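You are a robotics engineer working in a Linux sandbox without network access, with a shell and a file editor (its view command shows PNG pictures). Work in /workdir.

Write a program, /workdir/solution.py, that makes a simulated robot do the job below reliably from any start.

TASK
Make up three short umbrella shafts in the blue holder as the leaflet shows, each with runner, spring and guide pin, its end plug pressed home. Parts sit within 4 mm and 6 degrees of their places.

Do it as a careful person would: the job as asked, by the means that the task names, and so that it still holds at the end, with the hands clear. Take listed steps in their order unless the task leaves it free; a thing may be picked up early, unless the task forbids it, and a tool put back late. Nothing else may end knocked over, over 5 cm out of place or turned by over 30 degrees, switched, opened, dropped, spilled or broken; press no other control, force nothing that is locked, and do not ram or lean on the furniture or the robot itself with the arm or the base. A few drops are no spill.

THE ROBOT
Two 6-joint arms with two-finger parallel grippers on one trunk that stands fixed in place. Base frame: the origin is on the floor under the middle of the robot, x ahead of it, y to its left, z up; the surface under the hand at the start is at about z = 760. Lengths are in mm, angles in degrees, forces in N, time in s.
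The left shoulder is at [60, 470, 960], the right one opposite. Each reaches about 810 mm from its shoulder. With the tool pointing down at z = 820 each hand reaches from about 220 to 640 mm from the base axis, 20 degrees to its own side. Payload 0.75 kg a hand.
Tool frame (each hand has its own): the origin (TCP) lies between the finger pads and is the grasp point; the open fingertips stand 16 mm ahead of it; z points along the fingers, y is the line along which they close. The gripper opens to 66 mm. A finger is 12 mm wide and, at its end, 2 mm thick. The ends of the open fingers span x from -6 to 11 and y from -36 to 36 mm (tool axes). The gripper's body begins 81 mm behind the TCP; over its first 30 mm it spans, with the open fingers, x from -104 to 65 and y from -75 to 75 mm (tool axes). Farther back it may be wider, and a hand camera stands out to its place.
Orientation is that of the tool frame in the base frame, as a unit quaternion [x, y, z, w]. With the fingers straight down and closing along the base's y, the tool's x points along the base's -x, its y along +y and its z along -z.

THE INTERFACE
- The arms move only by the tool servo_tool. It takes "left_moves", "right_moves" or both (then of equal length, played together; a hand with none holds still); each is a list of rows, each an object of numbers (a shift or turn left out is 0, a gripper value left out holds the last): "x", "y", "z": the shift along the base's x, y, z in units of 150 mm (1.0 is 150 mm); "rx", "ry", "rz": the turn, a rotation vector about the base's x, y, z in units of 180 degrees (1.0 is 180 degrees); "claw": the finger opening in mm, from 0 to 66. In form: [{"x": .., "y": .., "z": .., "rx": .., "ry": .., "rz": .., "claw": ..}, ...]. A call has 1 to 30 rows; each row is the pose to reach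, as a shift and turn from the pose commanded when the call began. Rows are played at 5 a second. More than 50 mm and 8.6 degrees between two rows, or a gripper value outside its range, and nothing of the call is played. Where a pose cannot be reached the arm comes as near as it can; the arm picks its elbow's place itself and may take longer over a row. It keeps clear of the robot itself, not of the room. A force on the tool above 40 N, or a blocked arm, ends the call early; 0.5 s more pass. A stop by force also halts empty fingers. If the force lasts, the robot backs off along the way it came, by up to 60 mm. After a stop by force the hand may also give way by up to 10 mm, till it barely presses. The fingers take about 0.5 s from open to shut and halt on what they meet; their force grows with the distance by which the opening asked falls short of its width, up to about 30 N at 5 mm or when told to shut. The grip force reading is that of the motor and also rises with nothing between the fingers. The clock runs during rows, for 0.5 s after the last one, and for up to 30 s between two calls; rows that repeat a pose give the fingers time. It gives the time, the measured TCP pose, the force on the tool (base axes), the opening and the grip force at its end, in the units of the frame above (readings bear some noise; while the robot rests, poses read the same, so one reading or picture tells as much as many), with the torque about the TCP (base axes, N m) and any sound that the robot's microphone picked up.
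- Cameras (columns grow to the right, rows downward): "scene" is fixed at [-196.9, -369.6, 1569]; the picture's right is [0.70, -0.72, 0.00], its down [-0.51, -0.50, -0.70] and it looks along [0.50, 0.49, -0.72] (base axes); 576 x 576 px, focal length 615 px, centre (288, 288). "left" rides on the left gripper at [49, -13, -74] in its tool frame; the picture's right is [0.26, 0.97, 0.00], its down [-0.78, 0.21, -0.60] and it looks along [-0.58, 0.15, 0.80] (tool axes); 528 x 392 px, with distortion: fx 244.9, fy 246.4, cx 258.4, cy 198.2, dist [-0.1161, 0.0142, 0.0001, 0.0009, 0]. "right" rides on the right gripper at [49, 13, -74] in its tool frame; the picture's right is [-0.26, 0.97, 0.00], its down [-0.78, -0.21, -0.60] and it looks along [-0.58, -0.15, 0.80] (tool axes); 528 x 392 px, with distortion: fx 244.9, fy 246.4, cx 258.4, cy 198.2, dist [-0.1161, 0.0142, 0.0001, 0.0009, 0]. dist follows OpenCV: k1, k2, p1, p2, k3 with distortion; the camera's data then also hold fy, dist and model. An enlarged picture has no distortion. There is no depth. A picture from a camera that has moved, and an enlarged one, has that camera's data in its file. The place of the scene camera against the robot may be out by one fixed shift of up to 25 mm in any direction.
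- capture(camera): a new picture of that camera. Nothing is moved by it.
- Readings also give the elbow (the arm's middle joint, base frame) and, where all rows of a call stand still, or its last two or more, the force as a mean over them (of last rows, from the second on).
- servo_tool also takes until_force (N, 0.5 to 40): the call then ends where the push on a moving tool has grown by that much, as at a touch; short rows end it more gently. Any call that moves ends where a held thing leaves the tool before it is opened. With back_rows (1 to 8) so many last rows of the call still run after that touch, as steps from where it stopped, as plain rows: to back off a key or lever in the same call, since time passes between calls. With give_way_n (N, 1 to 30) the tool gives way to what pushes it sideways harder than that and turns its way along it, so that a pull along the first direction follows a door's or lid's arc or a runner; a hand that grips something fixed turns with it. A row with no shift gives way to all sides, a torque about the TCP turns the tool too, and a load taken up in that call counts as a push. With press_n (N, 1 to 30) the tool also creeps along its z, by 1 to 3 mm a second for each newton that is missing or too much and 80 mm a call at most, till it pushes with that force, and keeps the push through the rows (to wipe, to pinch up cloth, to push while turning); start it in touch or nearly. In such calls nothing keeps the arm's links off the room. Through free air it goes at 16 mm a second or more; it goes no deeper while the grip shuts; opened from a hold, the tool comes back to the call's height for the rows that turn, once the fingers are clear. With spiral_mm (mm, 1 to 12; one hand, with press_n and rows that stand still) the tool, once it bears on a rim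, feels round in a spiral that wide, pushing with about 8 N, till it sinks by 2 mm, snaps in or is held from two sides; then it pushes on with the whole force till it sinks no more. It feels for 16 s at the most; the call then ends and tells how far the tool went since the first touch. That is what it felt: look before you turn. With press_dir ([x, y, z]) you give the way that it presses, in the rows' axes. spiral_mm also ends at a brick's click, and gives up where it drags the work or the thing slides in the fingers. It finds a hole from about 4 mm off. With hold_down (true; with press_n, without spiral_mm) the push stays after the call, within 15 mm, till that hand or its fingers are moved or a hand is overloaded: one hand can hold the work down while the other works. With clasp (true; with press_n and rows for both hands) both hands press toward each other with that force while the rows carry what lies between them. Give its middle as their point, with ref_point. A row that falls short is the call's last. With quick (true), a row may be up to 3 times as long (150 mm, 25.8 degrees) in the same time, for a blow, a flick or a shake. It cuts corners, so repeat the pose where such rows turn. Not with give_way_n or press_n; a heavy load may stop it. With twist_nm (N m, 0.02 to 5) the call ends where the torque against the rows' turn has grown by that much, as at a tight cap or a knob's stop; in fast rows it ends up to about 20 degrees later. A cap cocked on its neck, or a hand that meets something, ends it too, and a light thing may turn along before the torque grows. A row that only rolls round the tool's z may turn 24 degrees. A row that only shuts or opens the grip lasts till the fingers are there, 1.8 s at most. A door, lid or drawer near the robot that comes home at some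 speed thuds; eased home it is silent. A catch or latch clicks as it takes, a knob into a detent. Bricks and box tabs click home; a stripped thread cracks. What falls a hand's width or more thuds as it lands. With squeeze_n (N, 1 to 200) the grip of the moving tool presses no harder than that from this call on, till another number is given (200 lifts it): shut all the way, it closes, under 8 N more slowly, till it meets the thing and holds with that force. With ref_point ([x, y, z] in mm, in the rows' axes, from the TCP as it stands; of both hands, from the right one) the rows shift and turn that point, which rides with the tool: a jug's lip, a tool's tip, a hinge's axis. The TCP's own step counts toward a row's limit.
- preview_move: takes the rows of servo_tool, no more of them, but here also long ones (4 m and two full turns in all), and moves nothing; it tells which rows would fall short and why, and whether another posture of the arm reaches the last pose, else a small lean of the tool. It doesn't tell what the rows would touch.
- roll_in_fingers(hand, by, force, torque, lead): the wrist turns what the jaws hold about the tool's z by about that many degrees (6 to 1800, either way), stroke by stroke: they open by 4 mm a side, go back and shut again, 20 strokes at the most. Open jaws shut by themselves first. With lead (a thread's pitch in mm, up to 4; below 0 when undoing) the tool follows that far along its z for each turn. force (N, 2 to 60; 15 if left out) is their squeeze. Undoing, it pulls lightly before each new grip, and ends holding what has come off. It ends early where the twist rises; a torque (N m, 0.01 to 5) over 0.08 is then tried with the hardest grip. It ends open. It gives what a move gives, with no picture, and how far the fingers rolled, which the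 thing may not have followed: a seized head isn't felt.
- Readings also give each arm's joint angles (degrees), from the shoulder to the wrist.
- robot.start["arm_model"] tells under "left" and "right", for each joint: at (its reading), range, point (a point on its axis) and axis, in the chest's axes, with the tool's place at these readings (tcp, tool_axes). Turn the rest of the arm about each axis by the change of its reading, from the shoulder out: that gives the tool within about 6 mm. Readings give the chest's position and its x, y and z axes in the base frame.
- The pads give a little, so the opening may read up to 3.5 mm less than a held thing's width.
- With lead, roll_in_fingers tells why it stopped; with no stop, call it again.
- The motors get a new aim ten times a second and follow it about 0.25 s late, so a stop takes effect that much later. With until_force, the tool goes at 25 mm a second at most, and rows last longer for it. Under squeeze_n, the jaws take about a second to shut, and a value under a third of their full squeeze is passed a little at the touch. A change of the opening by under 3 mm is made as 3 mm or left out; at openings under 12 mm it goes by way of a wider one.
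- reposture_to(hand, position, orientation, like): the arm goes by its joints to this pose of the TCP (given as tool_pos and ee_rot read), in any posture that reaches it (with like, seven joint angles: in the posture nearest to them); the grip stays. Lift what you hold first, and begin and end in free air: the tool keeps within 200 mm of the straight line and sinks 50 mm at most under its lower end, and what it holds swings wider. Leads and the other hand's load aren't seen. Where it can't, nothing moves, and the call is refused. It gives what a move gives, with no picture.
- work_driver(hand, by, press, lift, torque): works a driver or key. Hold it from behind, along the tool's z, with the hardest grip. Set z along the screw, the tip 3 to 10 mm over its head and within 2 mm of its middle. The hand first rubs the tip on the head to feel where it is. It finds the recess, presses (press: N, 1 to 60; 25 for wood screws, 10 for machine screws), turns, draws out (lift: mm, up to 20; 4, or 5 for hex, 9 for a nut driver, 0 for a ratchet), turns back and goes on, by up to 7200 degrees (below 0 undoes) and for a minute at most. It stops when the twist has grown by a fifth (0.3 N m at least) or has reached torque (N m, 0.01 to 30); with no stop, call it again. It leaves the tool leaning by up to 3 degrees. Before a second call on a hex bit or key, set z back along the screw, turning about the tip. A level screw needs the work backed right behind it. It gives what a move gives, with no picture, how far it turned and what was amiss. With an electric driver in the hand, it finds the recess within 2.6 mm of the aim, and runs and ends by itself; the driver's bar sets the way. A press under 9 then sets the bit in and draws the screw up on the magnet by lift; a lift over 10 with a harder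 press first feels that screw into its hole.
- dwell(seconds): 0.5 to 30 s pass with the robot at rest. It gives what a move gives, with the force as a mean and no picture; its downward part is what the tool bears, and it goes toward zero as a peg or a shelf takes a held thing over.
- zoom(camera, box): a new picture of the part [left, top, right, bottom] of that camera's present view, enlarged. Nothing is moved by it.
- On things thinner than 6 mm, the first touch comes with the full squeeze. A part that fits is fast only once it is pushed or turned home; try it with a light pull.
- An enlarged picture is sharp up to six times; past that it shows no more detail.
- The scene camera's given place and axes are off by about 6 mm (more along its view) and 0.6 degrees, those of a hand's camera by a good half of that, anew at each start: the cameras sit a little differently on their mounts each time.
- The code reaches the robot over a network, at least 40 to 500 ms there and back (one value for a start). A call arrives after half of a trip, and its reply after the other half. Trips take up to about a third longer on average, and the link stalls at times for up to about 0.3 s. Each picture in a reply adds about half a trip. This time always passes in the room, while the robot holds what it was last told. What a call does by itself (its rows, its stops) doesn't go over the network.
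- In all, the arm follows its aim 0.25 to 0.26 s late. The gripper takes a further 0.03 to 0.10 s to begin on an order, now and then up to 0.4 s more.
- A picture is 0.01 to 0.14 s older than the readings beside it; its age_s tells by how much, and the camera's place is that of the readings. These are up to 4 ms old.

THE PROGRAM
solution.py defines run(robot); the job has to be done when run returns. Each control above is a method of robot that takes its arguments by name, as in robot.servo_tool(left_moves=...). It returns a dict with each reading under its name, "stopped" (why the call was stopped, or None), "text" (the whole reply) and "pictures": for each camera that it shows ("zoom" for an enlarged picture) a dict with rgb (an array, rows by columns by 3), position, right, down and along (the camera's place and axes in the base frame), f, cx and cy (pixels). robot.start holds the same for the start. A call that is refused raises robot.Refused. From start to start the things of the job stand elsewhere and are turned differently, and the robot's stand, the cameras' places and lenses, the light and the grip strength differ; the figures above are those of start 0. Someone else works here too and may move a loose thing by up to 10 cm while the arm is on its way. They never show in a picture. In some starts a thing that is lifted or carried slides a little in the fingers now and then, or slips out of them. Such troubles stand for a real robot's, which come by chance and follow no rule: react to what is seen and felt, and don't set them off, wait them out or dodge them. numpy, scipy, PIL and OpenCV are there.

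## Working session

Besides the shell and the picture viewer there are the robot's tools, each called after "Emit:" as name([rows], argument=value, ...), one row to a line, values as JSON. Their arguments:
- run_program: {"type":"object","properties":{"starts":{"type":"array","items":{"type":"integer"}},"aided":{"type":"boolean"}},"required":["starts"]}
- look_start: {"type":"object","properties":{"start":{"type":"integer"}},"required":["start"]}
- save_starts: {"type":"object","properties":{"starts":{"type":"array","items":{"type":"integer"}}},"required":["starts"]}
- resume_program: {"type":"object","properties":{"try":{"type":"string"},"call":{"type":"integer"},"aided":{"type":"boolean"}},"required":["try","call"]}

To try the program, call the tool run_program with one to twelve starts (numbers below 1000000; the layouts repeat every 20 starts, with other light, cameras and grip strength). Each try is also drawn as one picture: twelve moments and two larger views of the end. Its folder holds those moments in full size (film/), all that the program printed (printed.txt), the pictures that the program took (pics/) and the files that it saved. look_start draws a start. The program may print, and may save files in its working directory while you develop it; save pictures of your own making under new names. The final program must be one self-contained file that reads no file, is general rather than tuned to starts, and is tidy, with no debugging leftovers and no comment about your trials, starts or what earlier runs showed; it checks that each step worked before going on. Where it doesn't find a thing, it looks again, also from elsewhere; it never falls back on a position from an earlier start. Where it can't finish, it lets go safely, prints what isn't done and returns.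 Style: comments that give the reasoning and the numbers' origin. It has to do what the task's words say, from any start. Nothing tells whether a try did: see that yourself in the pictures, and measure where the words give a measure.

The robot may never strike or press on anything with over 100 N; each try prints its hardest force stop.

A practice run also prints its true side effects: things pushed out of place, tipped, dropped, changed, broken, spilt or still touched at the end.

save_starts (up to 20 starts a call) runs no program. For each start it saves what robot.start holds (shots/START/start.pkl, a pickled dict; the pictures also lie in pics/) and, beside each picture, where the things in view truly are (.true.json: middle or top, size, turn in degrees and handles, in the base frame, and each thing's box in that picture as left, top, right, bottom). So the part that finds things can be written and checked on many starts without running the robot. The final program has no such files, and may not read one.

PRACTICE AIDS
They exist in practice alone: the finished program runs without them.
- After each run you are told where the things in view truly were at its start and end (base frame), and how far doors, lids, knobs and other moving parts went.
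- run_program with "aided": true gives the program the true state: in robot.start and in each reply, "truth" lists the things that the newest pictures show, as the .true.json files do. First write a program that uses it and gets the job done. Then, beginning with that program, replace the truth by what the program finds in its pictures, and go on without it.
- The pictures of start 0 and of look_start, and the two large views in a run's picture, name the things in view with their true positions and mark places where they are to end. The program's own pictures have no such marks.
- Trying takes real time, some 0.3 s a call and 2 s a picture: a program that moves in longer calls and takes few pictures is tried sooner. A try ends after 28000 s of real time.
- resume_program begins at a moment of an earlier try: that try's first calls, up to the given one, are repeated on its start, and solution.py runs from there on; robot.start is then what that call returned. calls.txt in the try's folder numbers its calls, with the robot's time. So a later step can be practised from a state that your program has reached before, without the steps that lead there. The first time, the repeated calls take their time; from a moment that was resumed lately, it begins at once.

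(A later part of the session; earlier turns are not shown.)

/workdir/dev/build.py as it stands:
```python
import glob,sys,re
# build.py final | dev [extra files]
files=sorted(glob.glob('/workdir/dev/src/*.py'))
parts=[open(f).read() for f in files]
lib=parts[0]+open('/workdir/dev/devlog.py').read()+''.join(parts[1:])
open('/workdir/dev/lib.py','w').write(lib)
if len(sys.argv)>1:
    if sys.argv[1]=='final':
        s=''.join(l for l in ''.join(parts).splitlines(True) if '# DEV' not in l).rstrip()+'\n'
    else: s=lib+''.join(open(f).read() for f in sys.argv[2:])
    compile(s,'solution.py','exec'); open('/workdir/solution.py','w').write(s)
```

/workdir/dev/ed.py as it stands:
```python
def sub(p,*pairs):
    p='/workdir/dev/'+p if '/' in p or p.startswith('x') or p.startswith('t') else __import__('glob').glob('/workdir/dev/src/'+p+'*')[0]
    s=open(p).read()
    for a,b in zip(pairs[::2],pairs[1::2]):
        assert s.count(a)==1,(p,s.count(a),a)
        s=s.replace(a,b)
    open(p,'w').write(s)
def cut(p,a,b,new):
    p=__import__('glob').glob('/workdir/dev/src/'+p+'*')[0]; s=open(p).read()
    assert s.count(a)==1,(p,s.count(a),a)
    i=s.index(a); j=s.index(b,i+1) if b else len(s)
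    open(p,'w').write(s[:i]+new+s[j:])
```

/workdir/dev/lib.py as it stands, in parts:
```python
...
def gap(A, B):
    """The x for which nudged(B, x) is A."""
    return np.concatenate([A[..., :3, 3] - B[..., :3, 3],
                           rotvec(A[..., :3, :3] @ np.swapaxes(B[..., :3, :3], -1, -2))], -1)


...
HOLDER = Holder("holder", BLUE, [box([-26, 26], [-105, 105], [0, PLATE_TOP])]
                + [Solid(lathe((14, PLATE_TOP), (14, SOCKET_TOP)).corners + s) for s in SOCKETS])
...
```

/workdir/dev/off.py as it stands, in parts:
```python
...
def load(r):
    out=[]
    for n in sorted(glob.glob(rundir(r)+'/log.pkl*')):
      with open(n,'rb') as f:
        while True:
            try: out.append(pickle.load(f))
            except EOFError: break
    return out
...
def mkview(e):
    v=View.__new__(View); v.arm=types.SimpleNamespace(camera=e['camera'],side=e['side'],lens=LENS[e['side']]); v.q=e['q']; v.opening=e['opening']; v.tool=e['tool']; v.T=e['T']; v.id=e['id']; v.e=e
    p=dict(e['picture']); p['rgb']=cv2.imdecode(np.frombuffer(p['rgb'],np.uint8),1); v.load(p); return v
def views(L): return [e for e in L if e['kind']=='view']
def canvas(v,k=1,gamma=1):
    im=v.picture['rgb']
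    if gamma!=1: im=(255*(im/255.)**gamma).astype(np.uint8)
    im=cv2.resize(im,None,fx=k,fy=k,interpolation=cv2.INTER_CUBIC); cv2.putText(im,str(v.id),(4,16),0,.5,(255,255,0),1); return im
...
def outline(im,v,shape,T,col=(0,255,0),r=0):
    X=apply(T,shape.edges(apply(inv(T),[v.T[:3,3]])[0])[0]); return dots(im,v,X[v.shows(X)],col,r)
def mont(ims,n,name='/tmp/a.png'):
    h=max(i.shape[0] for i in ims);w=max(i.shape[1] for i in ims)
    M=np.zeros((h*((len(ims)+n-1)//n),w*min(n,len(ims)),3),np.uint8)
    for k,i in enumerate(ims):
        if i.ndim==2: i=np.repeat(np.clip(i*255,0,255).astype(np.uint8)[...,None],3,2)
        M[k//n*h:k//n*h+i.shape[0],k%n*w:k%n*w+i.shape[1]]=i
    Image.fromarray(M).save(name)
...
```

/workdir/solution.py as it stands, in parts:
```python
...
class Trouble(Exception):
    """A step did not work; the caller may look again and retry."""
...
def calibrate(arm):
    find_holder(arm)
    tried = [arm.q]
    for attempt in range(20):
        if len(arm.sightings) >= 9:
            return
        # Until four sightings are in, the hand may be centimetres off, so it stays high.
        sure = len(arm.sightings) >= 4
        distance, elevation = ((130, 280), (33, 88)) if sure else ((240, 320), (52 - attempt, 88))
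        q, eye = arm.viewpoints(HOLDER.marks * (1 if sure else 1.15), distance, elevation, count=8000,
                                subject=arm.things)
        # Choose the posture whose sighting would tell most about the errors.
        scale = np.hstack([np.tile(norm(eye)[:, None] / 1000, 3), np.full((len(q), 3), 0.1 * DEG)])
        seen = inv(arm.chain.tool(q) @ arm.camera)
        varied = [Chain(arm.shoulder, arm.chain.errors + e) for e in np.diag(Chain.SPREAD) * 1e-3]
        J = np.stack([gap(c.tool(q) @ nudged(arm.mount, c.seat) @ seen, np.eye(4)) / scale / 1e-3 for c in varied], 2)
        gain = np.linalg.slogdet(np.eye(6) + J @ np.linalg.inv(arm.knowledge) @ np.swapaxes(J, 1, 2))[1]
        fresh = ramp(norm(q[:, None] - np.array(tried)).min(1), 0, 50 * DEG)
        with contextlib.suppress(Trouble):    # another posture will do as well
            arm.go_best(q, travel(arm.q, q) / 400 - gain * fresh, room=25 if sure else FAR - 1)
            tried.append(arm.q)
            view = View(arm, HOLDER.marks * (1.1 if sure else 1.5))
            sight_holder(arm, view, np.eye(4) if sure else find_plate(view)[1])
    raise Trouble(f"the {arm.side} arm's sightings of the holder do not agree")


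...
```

Emit:
run_program(starts=[74,75,213,203,202,212], aided=true)

```text
start 74: the program ran to its end; ended at 276 s after 88 calls; force stops 0; side effects: none; picture: runs/029_start74/film.png
truly, at the start (base frame, mm): short shaft middle [323.0, 292.0, 780.0], turned 7.0 degrees; wide runner middle [392.0, 168.0, 776.0], turned 73.0 degrees; short spring middle [306.0, -167.0, 780.0], turned 0.0 degrees; white guide pin middle [485.0, -69.0, 790.0], turned -100.0 degrees; short shaft middle [360.0, 297.0, 780.0], turned 7.0 degrees; wide runner middle [387.0, 100.0, 776.0], turned -77.0 degrees; short spring middle [343.0, -167.0, 780.0], turned 0.0 degrees; white guide pin middle [477.0, -113.0, 790.0], turned -100.0 degrees; short shaft middle [397.0, 301.0, 780.0], turned 7.0 degrees; wide runner middle [369.0, 38.0, 776.0], turned 137.0 degrees; short spring middle [380.0, -167.0, 780.0], turned 0.0 degrees; white guide pin middle [469.0, -157.0, 790.0], turned -100.0 degrees; grey end plug middle [315.0, 167.0, 769.0], turned -171.0 degrees; grey end plug middle [312.0, 70.0, 778.0], turned -93.0 degrees; grey end plug middle [319.0, -42.0, 769.0], turned -144.0 degrees; wooden spring rest middle [343.0, -167.0, 771.0], turned -90.0 degrees
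truly, at the end (base frame, mm): short shaft middle [323.0, 292.0, 780.0], turned 7.0 degrees; wide runner middle [392.0, 168.0, 776.0], turned 73.0 degrees; short spring middle [306.0, -167.0, 780.0], turned 0.0 degrees; white guide pin middle [485.0, -69.0, 790.0], turned -100.0 degrees; short shaft middle [360.0, 297.0, 780.0], turned 7.0 degrees; wide runner middle [387.0, 100.0, 776.0], turned -77.0 degrees; short spring middle [343.0, -167.0, 780.0], turned 0.0 degrees; white guide pin middle [477.0, -113.0, 790.0], turned -100.0 degrees; short shaft middle [397.0, 301.0, 780.0], turned 7.0 degrees; wide runner middle [369.0, 38.0, 776.0], turned 137.0 degrees; short spring middle [380.0, -167.0, 780.0], turned 0.0 degrees; white guide pin middle [469.0, -157.0, 790.0], turned -100.0 degrees; grey end plug middle [315.0, 167.0, 769.0], turned -171.0 degrees; grey end plug middle [312.0, 70.0, 778.0], turned -93.0 degrees; grey end plug middle [319.0, -42.0, 769.0], turned -144.0 degrees; wooden spring rest middle [343.0, -167.0, 771.0], turned -90.0 degrees
shaft 3/3 [7, 7, 6]; runner 3/3 [6, 6, 6]; spring 3/3 [6, 8, 6]; guide pin 3/3 [10, 9, 9]; end plug 3/3 [5, 7, 5] leaflet True misfit [8.5, 5.3]

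start 75: the program ran to its end; ended at 229 s after 83 calls; force stops 0; side effects: none; picture: runs/029_start75/film.png
truly, at the start (base frame, mm): short shaft middle [312.0, 198.0, 780.0], turned -6.0 degrees; wide runner middle [393.0, 47.0, 776.0], turned -52.0 degrees; short spring middle [307.0, -291.0, 780.0], turned -6.0 degrees; white guide pin middle [466.0, -246.0, 790.0], turned -88.0 degrees; short shaft middle [349.0, 194.0, 780.0], turned -6.0 degrees; wide runner middle [386.0, -95.0, 776.0], turned -95.0 degrees; short spring middle [344.0, -295.0, 780.0], turned -6.0 degrees; white guide pin middle [468.0, -290.0, 790.0], turned -88.0 degrees; short shaft middle [386.0, 190.0, 780.0], turned -6.0 degrees; wide runner middle [390.0, -156.0, 776.0], turned -1.0 degrees; short spring middle [381.0, -300.0, 780.0], turned -6.0 degrees; white guide pin middle [469.0, -335.0, 790.0], turned -88.0 degrees; grey end plug middle [306.0, 33.0, 769.0], turned 144.0 degrees; grey end plug middle [322.0, -70.0, 778.0], turned -90.0 degrees; grey end plug middle [315.0, -186.0, 769.0], turned -178.0 degrees; wooden plug block middle [322.0, -70.0, 768.0], turned -90.0 degrees
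truly, at the end (base frame, mm): short shaft middle [312.0, 198.0, 780.0], turned -6.0 degrees; wide runner middle [393.0, 47.0, 776.0], turned -52.0 degrees; short spring middle [307.0, -291.0, 780.0], turned -6.0 degrees; white guide pin middle [466.0, -246.0, 790.0], turned -88.0 degrees; short shaft middle [349.0, 194.0, 780.0], turned -6.0 degrees; wide runner middle [386.0, -95.0, 776.0], turned -95.0 degrees; short spring middle [344.0, -295.0, 780.0], turned -6.0 degrees; white guide pin middle [468.0, -290.0, 790.0], turned -88.0 degrees; short shaft middle [386.0, 190.0, 780.0], turned -6.0 degrees; wide runner middle [390.0, -156.0, 776.0], turned -1.0 degrees; short spring middle [381.0, -300.0, 780.0], turned -6.0 degrees; white guide pin middle [469.0, -335.0, 790.0], turned -88.0 degrees; grey end plug middle [306.0, 33.0, 769.0], turned 144.0 degrees; grey end plug middle [322.0, -70.0, 778.0], turned -90.0 degrees; grey end plug middle [315.0, -186.0, 769.0], turned -178.0 degrees; wooden spring rest middle [344.0, -295.0, 771.0], turned -96.0 degrees
shaft 3/3 [3, 3, 3]; runner 3/3 [2, 3, 3]; spring 3/3 [2, 2, 2]; guide pin 3/3 [3, 3, 3]; end plug 3/3 [3, 3, 2] leaflet True misfit [2.7, 7.2]

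start 213: the program ran to its end; ended at 248 s after 83 calls; force stops 0; side effects: none; picture: runs/029_start213/film.png
truly, at the start (base frame, mm): short shaft middle [312.0, 348.0, 780.0], turned 10.0 degrees; wide runner middle [391.0, 237.0, 776.0], turned -16.0 degrees; short spring middle [323.0, -76.0, 780.0], turned -8.0 degrees; white guide pin middle [453.0, -17.0, 790.0], turned -82.0 degrees; short shaft middle [348.0, 354.0, 780.0], turned 10.0 degrees; wide runner middle [396.0, 125.0, 776.0], turned -103.0 degrees; short spring middle [360.0, -81.0, 780.0], turned -8.0 degrees; white guide pin middle [459.0, -61.0, 790.0], turned -82.0 degrees; short shaft middle [384.0, 361.0, 780.0], turned 10.0 degrees; wide runner middle [330.0, 29.0, 776.0], turned -91.0 degrees; short spring middle [396.0, -86.0, 780.0], turned -8.0 degrees; white guide pin middle [466.0, -106.0, 790.0], turned -82.0 degrees; grey end plug middle [340.0, 234.0, 769.0], turned -142.0 degrees; grey end plug middle [328.0, 133.0, 778.0], turned -80.0 degrees; grey end plug middle [390.0, 17.0, 769.0], turned -52.0 degrees; wooden spring rest middle [360.0, -81.0, 771.0], turned -98.0 degrees
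truly, at the end (base frame, mm): short shaft middle [312.0, 348.0, 780.0], turned 10.0 degrees; wide runner middle [391.0, 237.0, 776.0], turned -16.0 degrees; short spring middle [323.0, -76.0, 780.0], turned -8.0 degrees; white guide pin middle [453.0, -17.0, 790.0], turned -82.0 degrees; short shaft middle [348.0, 354.0, 780.0], turned 10.0 degrees; wide runner middle [396.0, 125.0, 776.0], turned -103.0 degrees; short spring middle [360.0, -81.0, 780.0], turned -8.0 degrees; white guide pin middle [459.0, -61.0, 790.0], turned -82.0 degrees; short shaft middle [384.0, 361.0, 780.0], turned 10.0 degrees; wide runner middle [330.0, 29.0, 776.0], turned -91.0 degrees; short spring middle [396.0, -86.0, 780.0], turned -8.0 degrees; white guide pin middle [466.0, -106.0, 790.0], turned -82.0 degrees; grey end plug middle [340.0, 234.0, 769.0], turned -142.0 degrees; grey end plug middle [328.0, 133.0, 778.0], turned -80.0 degrees; grey end plug middle [390.0, 17.0, 769.0], turned -52.0 degrees; wooden spring rest middle [360.0, -81.0, 771.0], turned -98.0 degrees
shaft 3/3 [4, 5, 6]; runner 3/3 [5, 6, 5]; spring 3/3 [6, 5, 6]; guide pin 3/3 [5, 6, 5]; end plug 3/3 [7, 5, 5] leaflet True misfit [7.6, 7.9]

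start 203: the program ran to its end; ended at 270 s after 86 calls; force stops 0; side effects: none; picture: runs/029_start203/film.png
truly, at the start (base frame, mm): short shaft middle [266.0, 180.0, 780.0], turned 3.0 degrees; wide runner middle [345.0, 45.0, 776.0], turned -98.0 degrees; short spring middle [286.0, -328.0, 780.0], turned 8.0 degrees; white guide pin middle [444.0, -262.0, 790.0], turned -95.0 degrees; short shaft middle [303.0, 183.0, 780.0], turned 3.0 degrees; wide runner middle [349.0, -69.0, 776.0], turned -100.0 degrees; short spring middle [322.0, -323.0, 780.0], turned 8.0 degrees; white guide pin middle [439.0, -306.0, 790.0], turned -95.0 degrees; short shaft middle [340.0, 185.0, 780.0], turned 3.0 degrees; wide runner middle [402.0, -211.0, 776.0], turned -90.0 degrees; short spring middle [359.0, -318.0, 780.0], turned 8.0 degrees; white guide pin middle [435.0, -351.0, 790.0], turned -95.0 degrees; grey end plug middle [258.0, 37.0, 769.0], turned 146.0 degrees; grey end plug middle [269.0, -67.0, 778.0], turned -80.0 degrees; grey end plug middle [334.0, -167.0, 769.0], turned 167.0 degrees; wooden spring rest middle [322.0, -323.0, 771.0], turned -82.0 degrees
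truly, at the end (base frame, mm): short shaft middle [266.0, 180.0, 780.0], turned 3.0 degrees; wide runner middle [345.0, 45.0, 776.0], turned -98.0 degrees; short spring middle [286.0, -328.0, 780.0], turned 8.0 degrees; white guide pin middle [444.0, -262.0, 790.0], turned -95.0 degrees; short shaft middle [303.0, 183.0, 780.0], turned 3.0 degrees; wide runner middle [349.0, -69.0, 776.0], turned -100.0 degrees; short spring middle [322.0, -323.0, 780.0], turned 8.0 degrees; white guide pin middle [439.0, -306.0, 790.0], turned -95.0 degrees; short shaft middle [340.0, 185.0, 780.0], turned 3.0 degrees; wide runner middle [402.0, -211.0, 776.0], turned -90.0 degrees; short spring middle [359.0, -318.0, 780.0], turned 8.0 degrees; white guide pin middle [435.0, -351.0, 790.0], turned -95.0 degrees; grey end plug middle [258.0, 37.0, 769.0], turned 146.0 degrees; grey end plug middle [269.0, -67.0, 778.0], turned -80.0 degrees; grey end plug middle [334.0, -167.0, 769.0], turned 167.0 degrees; wooden spring rest middle [322.0, -323.0, 771.0], turned -82.0 degrees
shaft 3/3 [3, 2, 2]; runner 3/3 [3, 3, 3]; spring 3/3 [4, 3, 5]; guide pin 3/3 [5, 5, 4]; end plug 3/3 [4, 3, 2] leaflet True misfit [5.6, 6.3]

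start 202: the program ran to its end; ended at 261 s after 78 calls; force stops 0; side effects: none; picture: runs/029_start202/film.png
truly, at the start (base frame, mm): short shaft middle [357.0, 220.0, 780.0], turned 1.0 degrees; wide runner middle [425.0, 31.0, 776.0], turned -107.0 degrees; short spring middle [370.0, -222.0, 780.0], turned -12.0 degrees; white guide pin middle [511.0, -190.0, 790.0], turned -85.0 degrees; short shaft middle [394.0, 221.0, 780.0], turned 1.0 degrees; wide runner middle [455.0, -57.0, 776.0], turned 64.0 degrees; short spring middle [406.0, -230.0, 780.0], turned -12.0 degrees; white guide pin middle [514.0, -235.0, 790.0], turned -85.0 degrees; short shaft middle [431.0, 221.0, 780.0], turned 1.0 degrees; wide runner middle [371.0, -126.0, 776.0], turned 81.0 degrees; short spring middle [443.0, -238.0, 780.0], turned -12.0 degrees; white guide pin middle [518.0, -279.0, 790.0], turned -85.0 degrees; grey end plug middle [404.0, 83.0, 769.0], turned 176.0 degrees; grey end plug middle [372.0, -20.0, 778.0], turned -90.0 degrees; grey end plug middle [417.0, -128.0, 769.0], turned -164.0 degrees; wooden shaft rest middle [394.0, 221.0, 771.0], turned -89.0 degrees
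truly, at the end (base frame, mm): short shaft middle [357.0, 220.0, 780.0], turned 1.0 degrees; wide runner middle [425.0, 31.0, 776.0], turned -107.0 degrees; short spring middle [370.0, -222.0, 780.0], turned -12.0 degrees; white guide pin middle [511.0, -190.0, 790.0], turned -85.0 degrees; short shaft middle [394.0, 221.0, 780.0], turned 1.0 degrees; wide runner middle [455.0, -57.0, 776.0], turned 64.0 degrees; short spring middle [406.0, -230.0, 780.0], turned -12.0 degrees; white guide pin middle [514.0, -235.0, 790.0], turned -85.0 degrees; short shaft middle [431.0, 221.0, 780.0], turned 1.0 degrees; wide runner middle [371.0, -126.0, 776.0], turned 81.0 degrees; short spring middle [443.0, -238.0, 780.0], turned -12.0 degrees; grey end plug middle [404.0, 83.0, 769.0], turned 176.0 degrees; grey end plug middle [372.0, -20.0, 778.0], turned -90.0 degrees; grey end plug middle [417.0, -128.0, 769.0], turned -164.0 degrees; wooden spring rest middle [406.0, -230.0, 771.0], turned -102.0 degrees; wooden guide block middle [515.0, -234.0, 772.0], turned -85.0 degrees
shaft 3/3 [4, 4, 4]; runner 3/3 [2, 2, 1]; spring 3/3 [1, 2, 2]; guide pin 3/3 [1, 1, 2]; end plug 3/3 [6, 1, 3] leaflet True misfit [8.7, 3.6]

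start 212: the program ran to its end; ended at 236 s after 83 calls; force stops 0; side effects: none; picture: runs/029_start212/film.png
truly, at the start (base frame, mm): short shaft middle [266.0, 170.0, 780.0], turned -2.0 degrees; wide runner middle [341.0, 45.0, 776.0], turned 73.0 degrees; short spring middle [286.0, -259.0, 780.0], turned 0.0 degrees; white guide pin middle [407.0, -258.0, 790.0], turned -89.0 degrees; short shaft middle [303.0, 169.0, 780.0], turned -2.0 degrees; wide runner middle [235.0, 30.0, 776.0], turned 30.0 degrees; short spring middle [323.0, -259.0, 780.0], turned 0.0 degrees; white guide pin middle [408.0, -303.0, 790.0], turned -89.0 degrees; short shaft middle [340.0, 168.0, 780.0], turned -2.0 degrees; wide runner middle [351.0, -113.0, 776.0], turned -78.0 degrees; short spring middle [360.0, -259.0, 780.0], turned 0.0 degrees; white guide pin middle [409.0, -348.0, 790.0], turned -89.0 degrees; grey end plug middle [414.0, 59.0, 769.0], turned 93.0 degrees; grey end plug middle [318.0, -61.0, 769.0], turned -137.0 degrees; grey end plug middle [300.0, -168.0, 769.0], turned -94.0 degrees; wooden guide block middle [409.0, -303.0, 772.0], turned -89.0 degrees
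truly, at the end (base frame, mm): short shaft middle [266.0, 170.0, 780.0], turned -2.0 degrees; wide runner middle [341.0, 45.0, 776.0], turned 73.0 degrees; short spring middle [286.0, -259.0, 780.0], turned 0.0 degrees; white guide pin middle [407.0, -258.0, 790.0], turned -89.0 degrees; short shaft middle [303.0, 169.0, 780.0], turned -2.0 degrees; wide runner middle [235.0, 30.0, 776.0], turned 30.0 degrees; short spring middle [323.0, -259.0, 780.0], turned 0.0 degrees; white guide pin middle [408.0, -303.0, 790.0], turned -89.0 degrees; short shaft middle [340.0, 168.0, 780.0], turned -2.0 degrees; wide runner middle [351.0, -113.0, 776.0], turned -78.0 degrees; short spring middle [360.0, -259.0, 780.0], turned 0.0 degrees; white guide pin middle [409.0, -348.0, 790.0], turned -89.0 degrees; grey end plug middle [414.0, 59.0, 769.0], turned 93.0 degrees; grey end plug middle [318.0, -61.0, 769.0], turned -137.0 degrees; grey end plug middle [300.0, -168.0, 769.0], turned -94.0 degrees; wooden spring rest middle [323.0, -259.0, 771.0], turned -90.0 degrees
shaft 3/3 [4, 2, 2]; runner 3/3 [3, 2, 0]; spring 3/3 [5, 5, 5]; guide pin 3/3 [5, 6, 6]; end plug 3/3 [3, 4, 2] leaflet True misfit [7.3, 4.4]
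```

```bash
cd /workdir/dev; grep plate /workdir/runs/029_*/say.txt | cut -d/ -f4- ; cat > t34.py <<'E'
from off import *
for d in sorted(glob.glob('/workdir/runs/0%s_*/log.pkl'%sys.argv[1])):
    r=d.split('/')[-2]; r=r[:3]+'_'+r.split('start')[1]
    L=load(r)
    sh=[e['share'] for e in L if e['kind']=='holder']
    last={e['side']:e['misfit'] for e in L if e['kind']=='calib'}
    print(r,len(sh),np.sort(sh)[:4],[m.round(0).astype(int).tolist() for m in last.values()])
E
python3 t34.py '2[789]'
```

```text
029_start202/say.txt:3 6s plate right 6.5 [118.0,22.0,-12.0]
029_start202/say.txt:27 57s plate left 6.4 [44.0,-38.0,-12.0]
029_start203/say.txt:3 5s plate right 2.7 [-12.0,-44.0,-24.0]
029_start203/say.txt:5 8s plate right 7.0 [-6.0,-54.0,-24.0]
029_start203/say.txt:28 58s plate left 1.8 [24.0,66.0,-24.0]
029_start203/say.txt:30 62s plate left 6.1 [-6.0,-6.0,-24.0]
029_start212/say.txt:3 5s plate right 2.3 [-14.0,-66.0,-24.0]
029_start212/say.txt:5 8s plate right 7.2 [-24.0,-66.0,-24.0]
029_start212/say.txt:28 53s plate left 1.3 [2.0,104.0,-24.0]
029_start212/say.txt:30 57s plate left 6.4 [6.0,-16.0,-36.0]
029_start213/say.txt:3 5s plate right 5.1 [68.0,124.0,-36.0]
029_start213/say.txt:5 9s plate right 7.0 [50.0,134.0,-24.0]
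029_start213/say.txt:28 50s plate left 5.5 [28.0,-2.0,-36.0]
029_start74/say.txt:3 5s plate right 5.0 [76.0,142.0,-36.0]
029_start74/say.txt:5 8s plate right 6.6 [52.0,98.0,-36.0]
029_start74/say.txt:30 54s plate left 5.1 [12.0,-14.0,-36.0]
029_start75/say.txt:3 5s plate right 6.5 [48.0,-32.0,-24.0]
029_start75/say.txt:25 47s plate left 5.5 [72.0,-92.0,-24.0]
029_start75/say.txt:27 52s plate left 7.3 [-18.0,0.0,-36.0]
027_60 18 [0.74 0.76 0.8  0.81] [[5, 2, 3, 2, 2, 2, 2, 3, 1], [6, 2, 2, 3, 3, 2, 2, 2, 5]]
027_61 18 [0.74 0.77 0.79 0.82] [[4, 3, 3, 2, 2, 4, 2, 1, 2], [5, 1, 3, 2, 2, 4, 4, 2, 2]]
027_62 20 [0.73 0.75 0.77 0.77] [[1, 3, 2, 2, 2, 1, 2, 1, 1], [2, 4, 1, 3, 1, 1, 2, 1, 2]]
027_63 18 [0.76 0.81 0.85 0.85] [[4, 3, 2, 1, 2, 1, 4, 2, 3], [6, 2, 2, 2, 3, 2, 3, 3, 2]]
027_66 18 [0.7  0.76 0.78 0.81] [[3, 2, 2, 2, 1, 2, 2, 1, 2], [5, 3, 3, 2, 3, 4, 4, 3, 3]]
027_67 22 [0.55 0.61 0.61 0.63] [[3, 2, 2, 1, 3, 3, 4, 4, 3], [3, 4, 3, 4, 5, 2, 3, 2, 3]]
027_70 19 [0.72 0.74 0.8  0.83] [[3, 3, 3, 2, 1, 2, 3, 2, 2], [3, 9, 2, 3, 3, 3, 4, 4, 3]]
027_77 21 [0.37 0.67 0.67 0.69] [[4, 2, 2, 2, 2, 2, 2, 3, 2], [6, 4, 8, 5, 2, 4, 4, 2, 5]]
028_64 18 [0.76 0.84 0.84 0.85] [[4, 2, 1, 2, 2, 1, 2, 1, 2], [7, 1, 1, 3, 1, 3, 1, 2, 1]]
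028_65 18 [0.63 0.65 0.66 0.71] [[3, 4, 4, 3, 1, 2, 2, 2, 2], [6, 4, 2, 2, 3, 2, 2, 3, 2]]
028_68 18 [0.77 0.85 0.86 0.87] [[4, 2, 4, 3, 2, 2, 2, 2, 3], [5, 2, 5, 2, 2, 3, 1, 2, 2]]
028_69 19 [0.76 0.79 0.8  0.8 ] [[8, 2, 2, 3, 3, 1, 2, 4, 2], [3, 3, 3, 3, 3, 3, 2, 3, 3]]
028_71 19 [0.6  0.74 0.77 0.78] [[7, 4, 2, 4, 3, 2, 5, 3, 3], [8, 2, 1, 2, 1, 2, 2, 3, 1]]
028_72 18 [0.78 0.78 0.8  0.83] [[5, 2, 3, 2, 2, 3, 3, 2, 2], [6, 2, 3, 2, 2, 3, 3, 1, 1]]
028_73 18 [0.71 0.8  0.81 0.82] [[5, 2, 3, 2, 3, 3, 2, 4, 2], [7, 3, 1, 3, 2, 2, 2, 2, 3]]
028_74 0 [] []
028_75 9 [0.72 0.78 0.79 0.85] [[7, 3, 2, 3, 2, 2, 4, 2, 3]]
028_76 18 [0.72 0.75 0.77 0.8 ] [[4, 8, 5, 7, 2, 2, 4, 2, 4], [5, 3, 2, 2, 4, 3, 4, 1, 4]]
028_78 18 [0.72 0.79 0.81 0.84] [[5, 3, 3, 2, 1, 2, 3, 3, 2], [9, 2, 3, 3, 3, 2, 2, 2, 4]]
028_79 19 [0.57 0.68 0.69 0.73] [[4, 3, 2, 3, 4, 3, 2, 2, 3], [7, 4, 3, 3, 2, 1, 2, 2, 3]]
029_202 19 [0.73 0.77 0.79 0.84] [[1, 3, 2, 2, 2, 3, 4, 3, 1], [9, 2, 2, 2, 1, 2, 2, 2, 2]]
029_203 18 [0.73 0.78 0.79 0.8 ] [[6, 2, 3, 5, 3, 2, 3, 2, 3], [6, 1, 2, 2, 2, 1, 3, 1, 2]]
029_212 18 [0.74 0.86 0.87 0.88] [[4, 2, 1, 3, 3, 2, 2, 2, 1], [7, 2, 5, 2, 3, 2, 2, 1, 2]]
029_213 19 [0.48 0.74 0.75 0.76] [[8, 2, 2, 2, 2, 1, 3, 3, 2], [8, 2, 2, 1, 3, 2, 3, 2, 1]]
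029_74 19 [0.63 0.7  0.74 0.75] [[5, 2, 3, 2, 3, 4, 2, 2, 5], [8, 3, 2, 2, 3, 3, 5, 3, 2]]
029_75 18 [0.71 0.73 0.76 0.77] [[7, 3, 2, 3, 2, 2, 6, 2, 3], [1, 3, 3, 3, 1, 2, 2, 1, 2]]
```

```bash
cd /workdir/dev; cat > t35.py <<'E'
from off import *
ims=[]
for r in ('27_67','27_77','28_79','29_213','28_71'):
    L=load(r); V={e['id']:e for e in views(L)}
    H=[e for e in L if e['kind']=='holder']
    print(r,[round(float(e['share']),2) for e in H])
    for e in H:
        if e['share']<0.625:
            v=mkview(V[e['view']]); print(r,e['view'],e['share'],gap(e['T'],np.eye(4))*[1,1,1,57,57,57]); ims.append(outline(canvas(v,.9),v,HOLDER,e['T']))
mont(ims,4)
E
python3 t35.py
```

```text
27_67 [0.94, 0.91, 0.95, 0.93, 0.74, 0.84, 0.83, 0.9, 0.86, 0.63, 0.87, 0.89, 0.84, 0.85, 0.66, 0.78, 0.61, 0.55, 0.61, 0.85, 0.91, 0.85]
27_67 18 0.6127318623410306 [-0.67 -0.51 -0.63  0.12  0.36 -0.09]
27_67 19 0.5507138622885445 [-1.1   0.44 -0.64  0.19  0.19 -0.27]
27_67 20 0.6138966911382983 [ 0.85 -0.13  0.68  0.13  0.81  0.21]
27_77 [0.91, 0.95, 0.84, 0.91, 0.7, 0.7, 0.77, 0.92, 0.82, 0.67, 0.82, 0.93, 0.37, 0.88, 0.85, 0.69, 0.87, 0.67, 0.74, 0.79, 0.79]
27_77 14 0.3732084856062358 [ 27.67   9.42 -43.33   3.1    4.47   2.02]
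28_79 [0.85, 0.93, 0.87, 0.77, 0.69, 0.77, 0.85, 0.86, 0.93, 0.57, 0.87, 0.94, 0.89, 0.95, 0.68, 0.73, 0.95, 0.86, 0.91]
28_79 11 0.5712851033898049 [  3.83  -2.52 -22.04   4.59   0.89   3.22]
29_213 [0.92, 0.97, 0.92, 0.97, 0.76, 0.92, 0.86, 0.84, 0.82, 0.82, 0.84, 0.48, 0.88, 0.85, 0.75, 0.96, 0.81, 0.76, 0.74]
29_213 12 0.4791297741623231 [  8.63   3.07 -16.93   4.23  -0.98   1.05]
28_71 [0.87, 0.82, 0.89, 0.86, 0.6, 0.84, 0.74, 0.82, 0.77, 0.78, 0.91, 0.92, 0.97, 0.96, 0.86, 0.93, 0.87, 0.86, 0.94]
28_71 5 0.599615669483001 [-0.08 -0.26 -4.33 -0.47  0.14  0.19]
```

View /tmp/a.png

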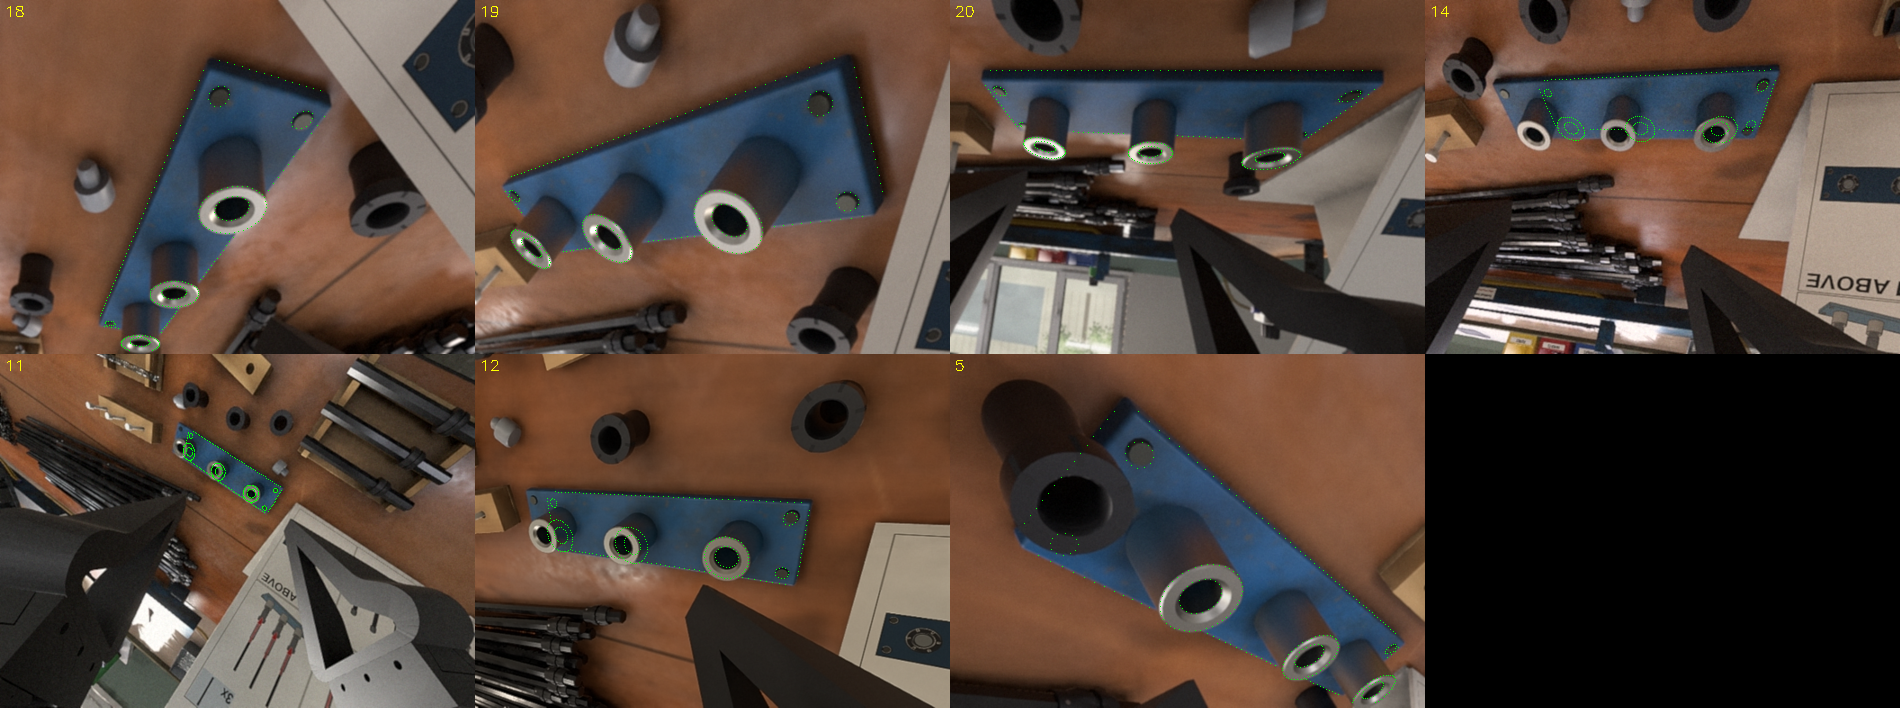

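```bash
cd /workdir/dev; python3 - <<'E'
from ed import *
sub('45','''    raise Trouble(f"the {arm.side} arm's sightings of the holder do not agree")''','''    if len(arm.sightings) < 7:
        raise Trouble(f"the {arm.side} arm's sightings of the holder do not agree")''')
E
python3 build.py dev; grep -c "def run" /workdir/solution.py; grep -B4 -A3 TROUBLE /workdir/runs/028_start7[18]/say.txt | cut -d/ -f4- | cut -c1-140
```

```text
1
028_start71/say.txt-206 577s    slid [-0.2,0.5] -17.7 [-1.1,4.4,-0.7]
028_start71/say.txt-207 580s    led [-0.2,0.4] -27.7 [0.3,-5.3,0.6]
028_start71/say.txt-211 584s    rest v65 76/77 0.77 110.5 -27.5
028_start71/say.txt-216 598s present shaft 1 [-130.9,261.5,20.5] [0.1,-1.0,-0.0] 0.5 left
028_start71/say.txt:223 609s TROUBLE the shaft slipped out of the fingers
028_start71/say.txt-235 630s found shaft [-132.2,261.2,20.2] [0.1,-1.0,0.0]
028_start71/say.txt-241 644s present shaft 1 [-131.9,261.4,20.5] [0.1,-1.0,0.0] 0.5 left
028_start71/say.txt-254 668s    v78 93/62 96/74 moved [0.3,0.3,-0.5] [0.4,-0.1] mouth [0.0,-0.0] off [-0.5,-0.5] 17.5
--
028_start78/say.txt-82 117s leaflet 9.5
028_start78/say.txt-87 192s present end plug 1 [-134.0,-41.5,18.9] [-0.0,0.0,1.0] 1.7 left
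028_start78/say.txt-93 233s present shaft 0 [-150.8,247.4,21.0] [0.0,-1.0,0.0] 0.3 left
028_start78/say.txt:101 245s TROUBLE the shaft slipped out of the fingers
028_start78/say.txt-113 272s found shaft [-151.6,247.8,20.7] [0.0,-1.0,-0.0]
028_start78/say.txt-118 296s present shaft 0 [-151.0,247.9,21.2] [0.0,-1.0,0.0] 0.2 left
028_start78/say.txt-130 327s    v47 97/69 76/84 moved [-0.7,0.5,0.1] [0.0,-0.0] mouth [-0.0,-0.0] off [-0.5,-1.1] 16.3
```

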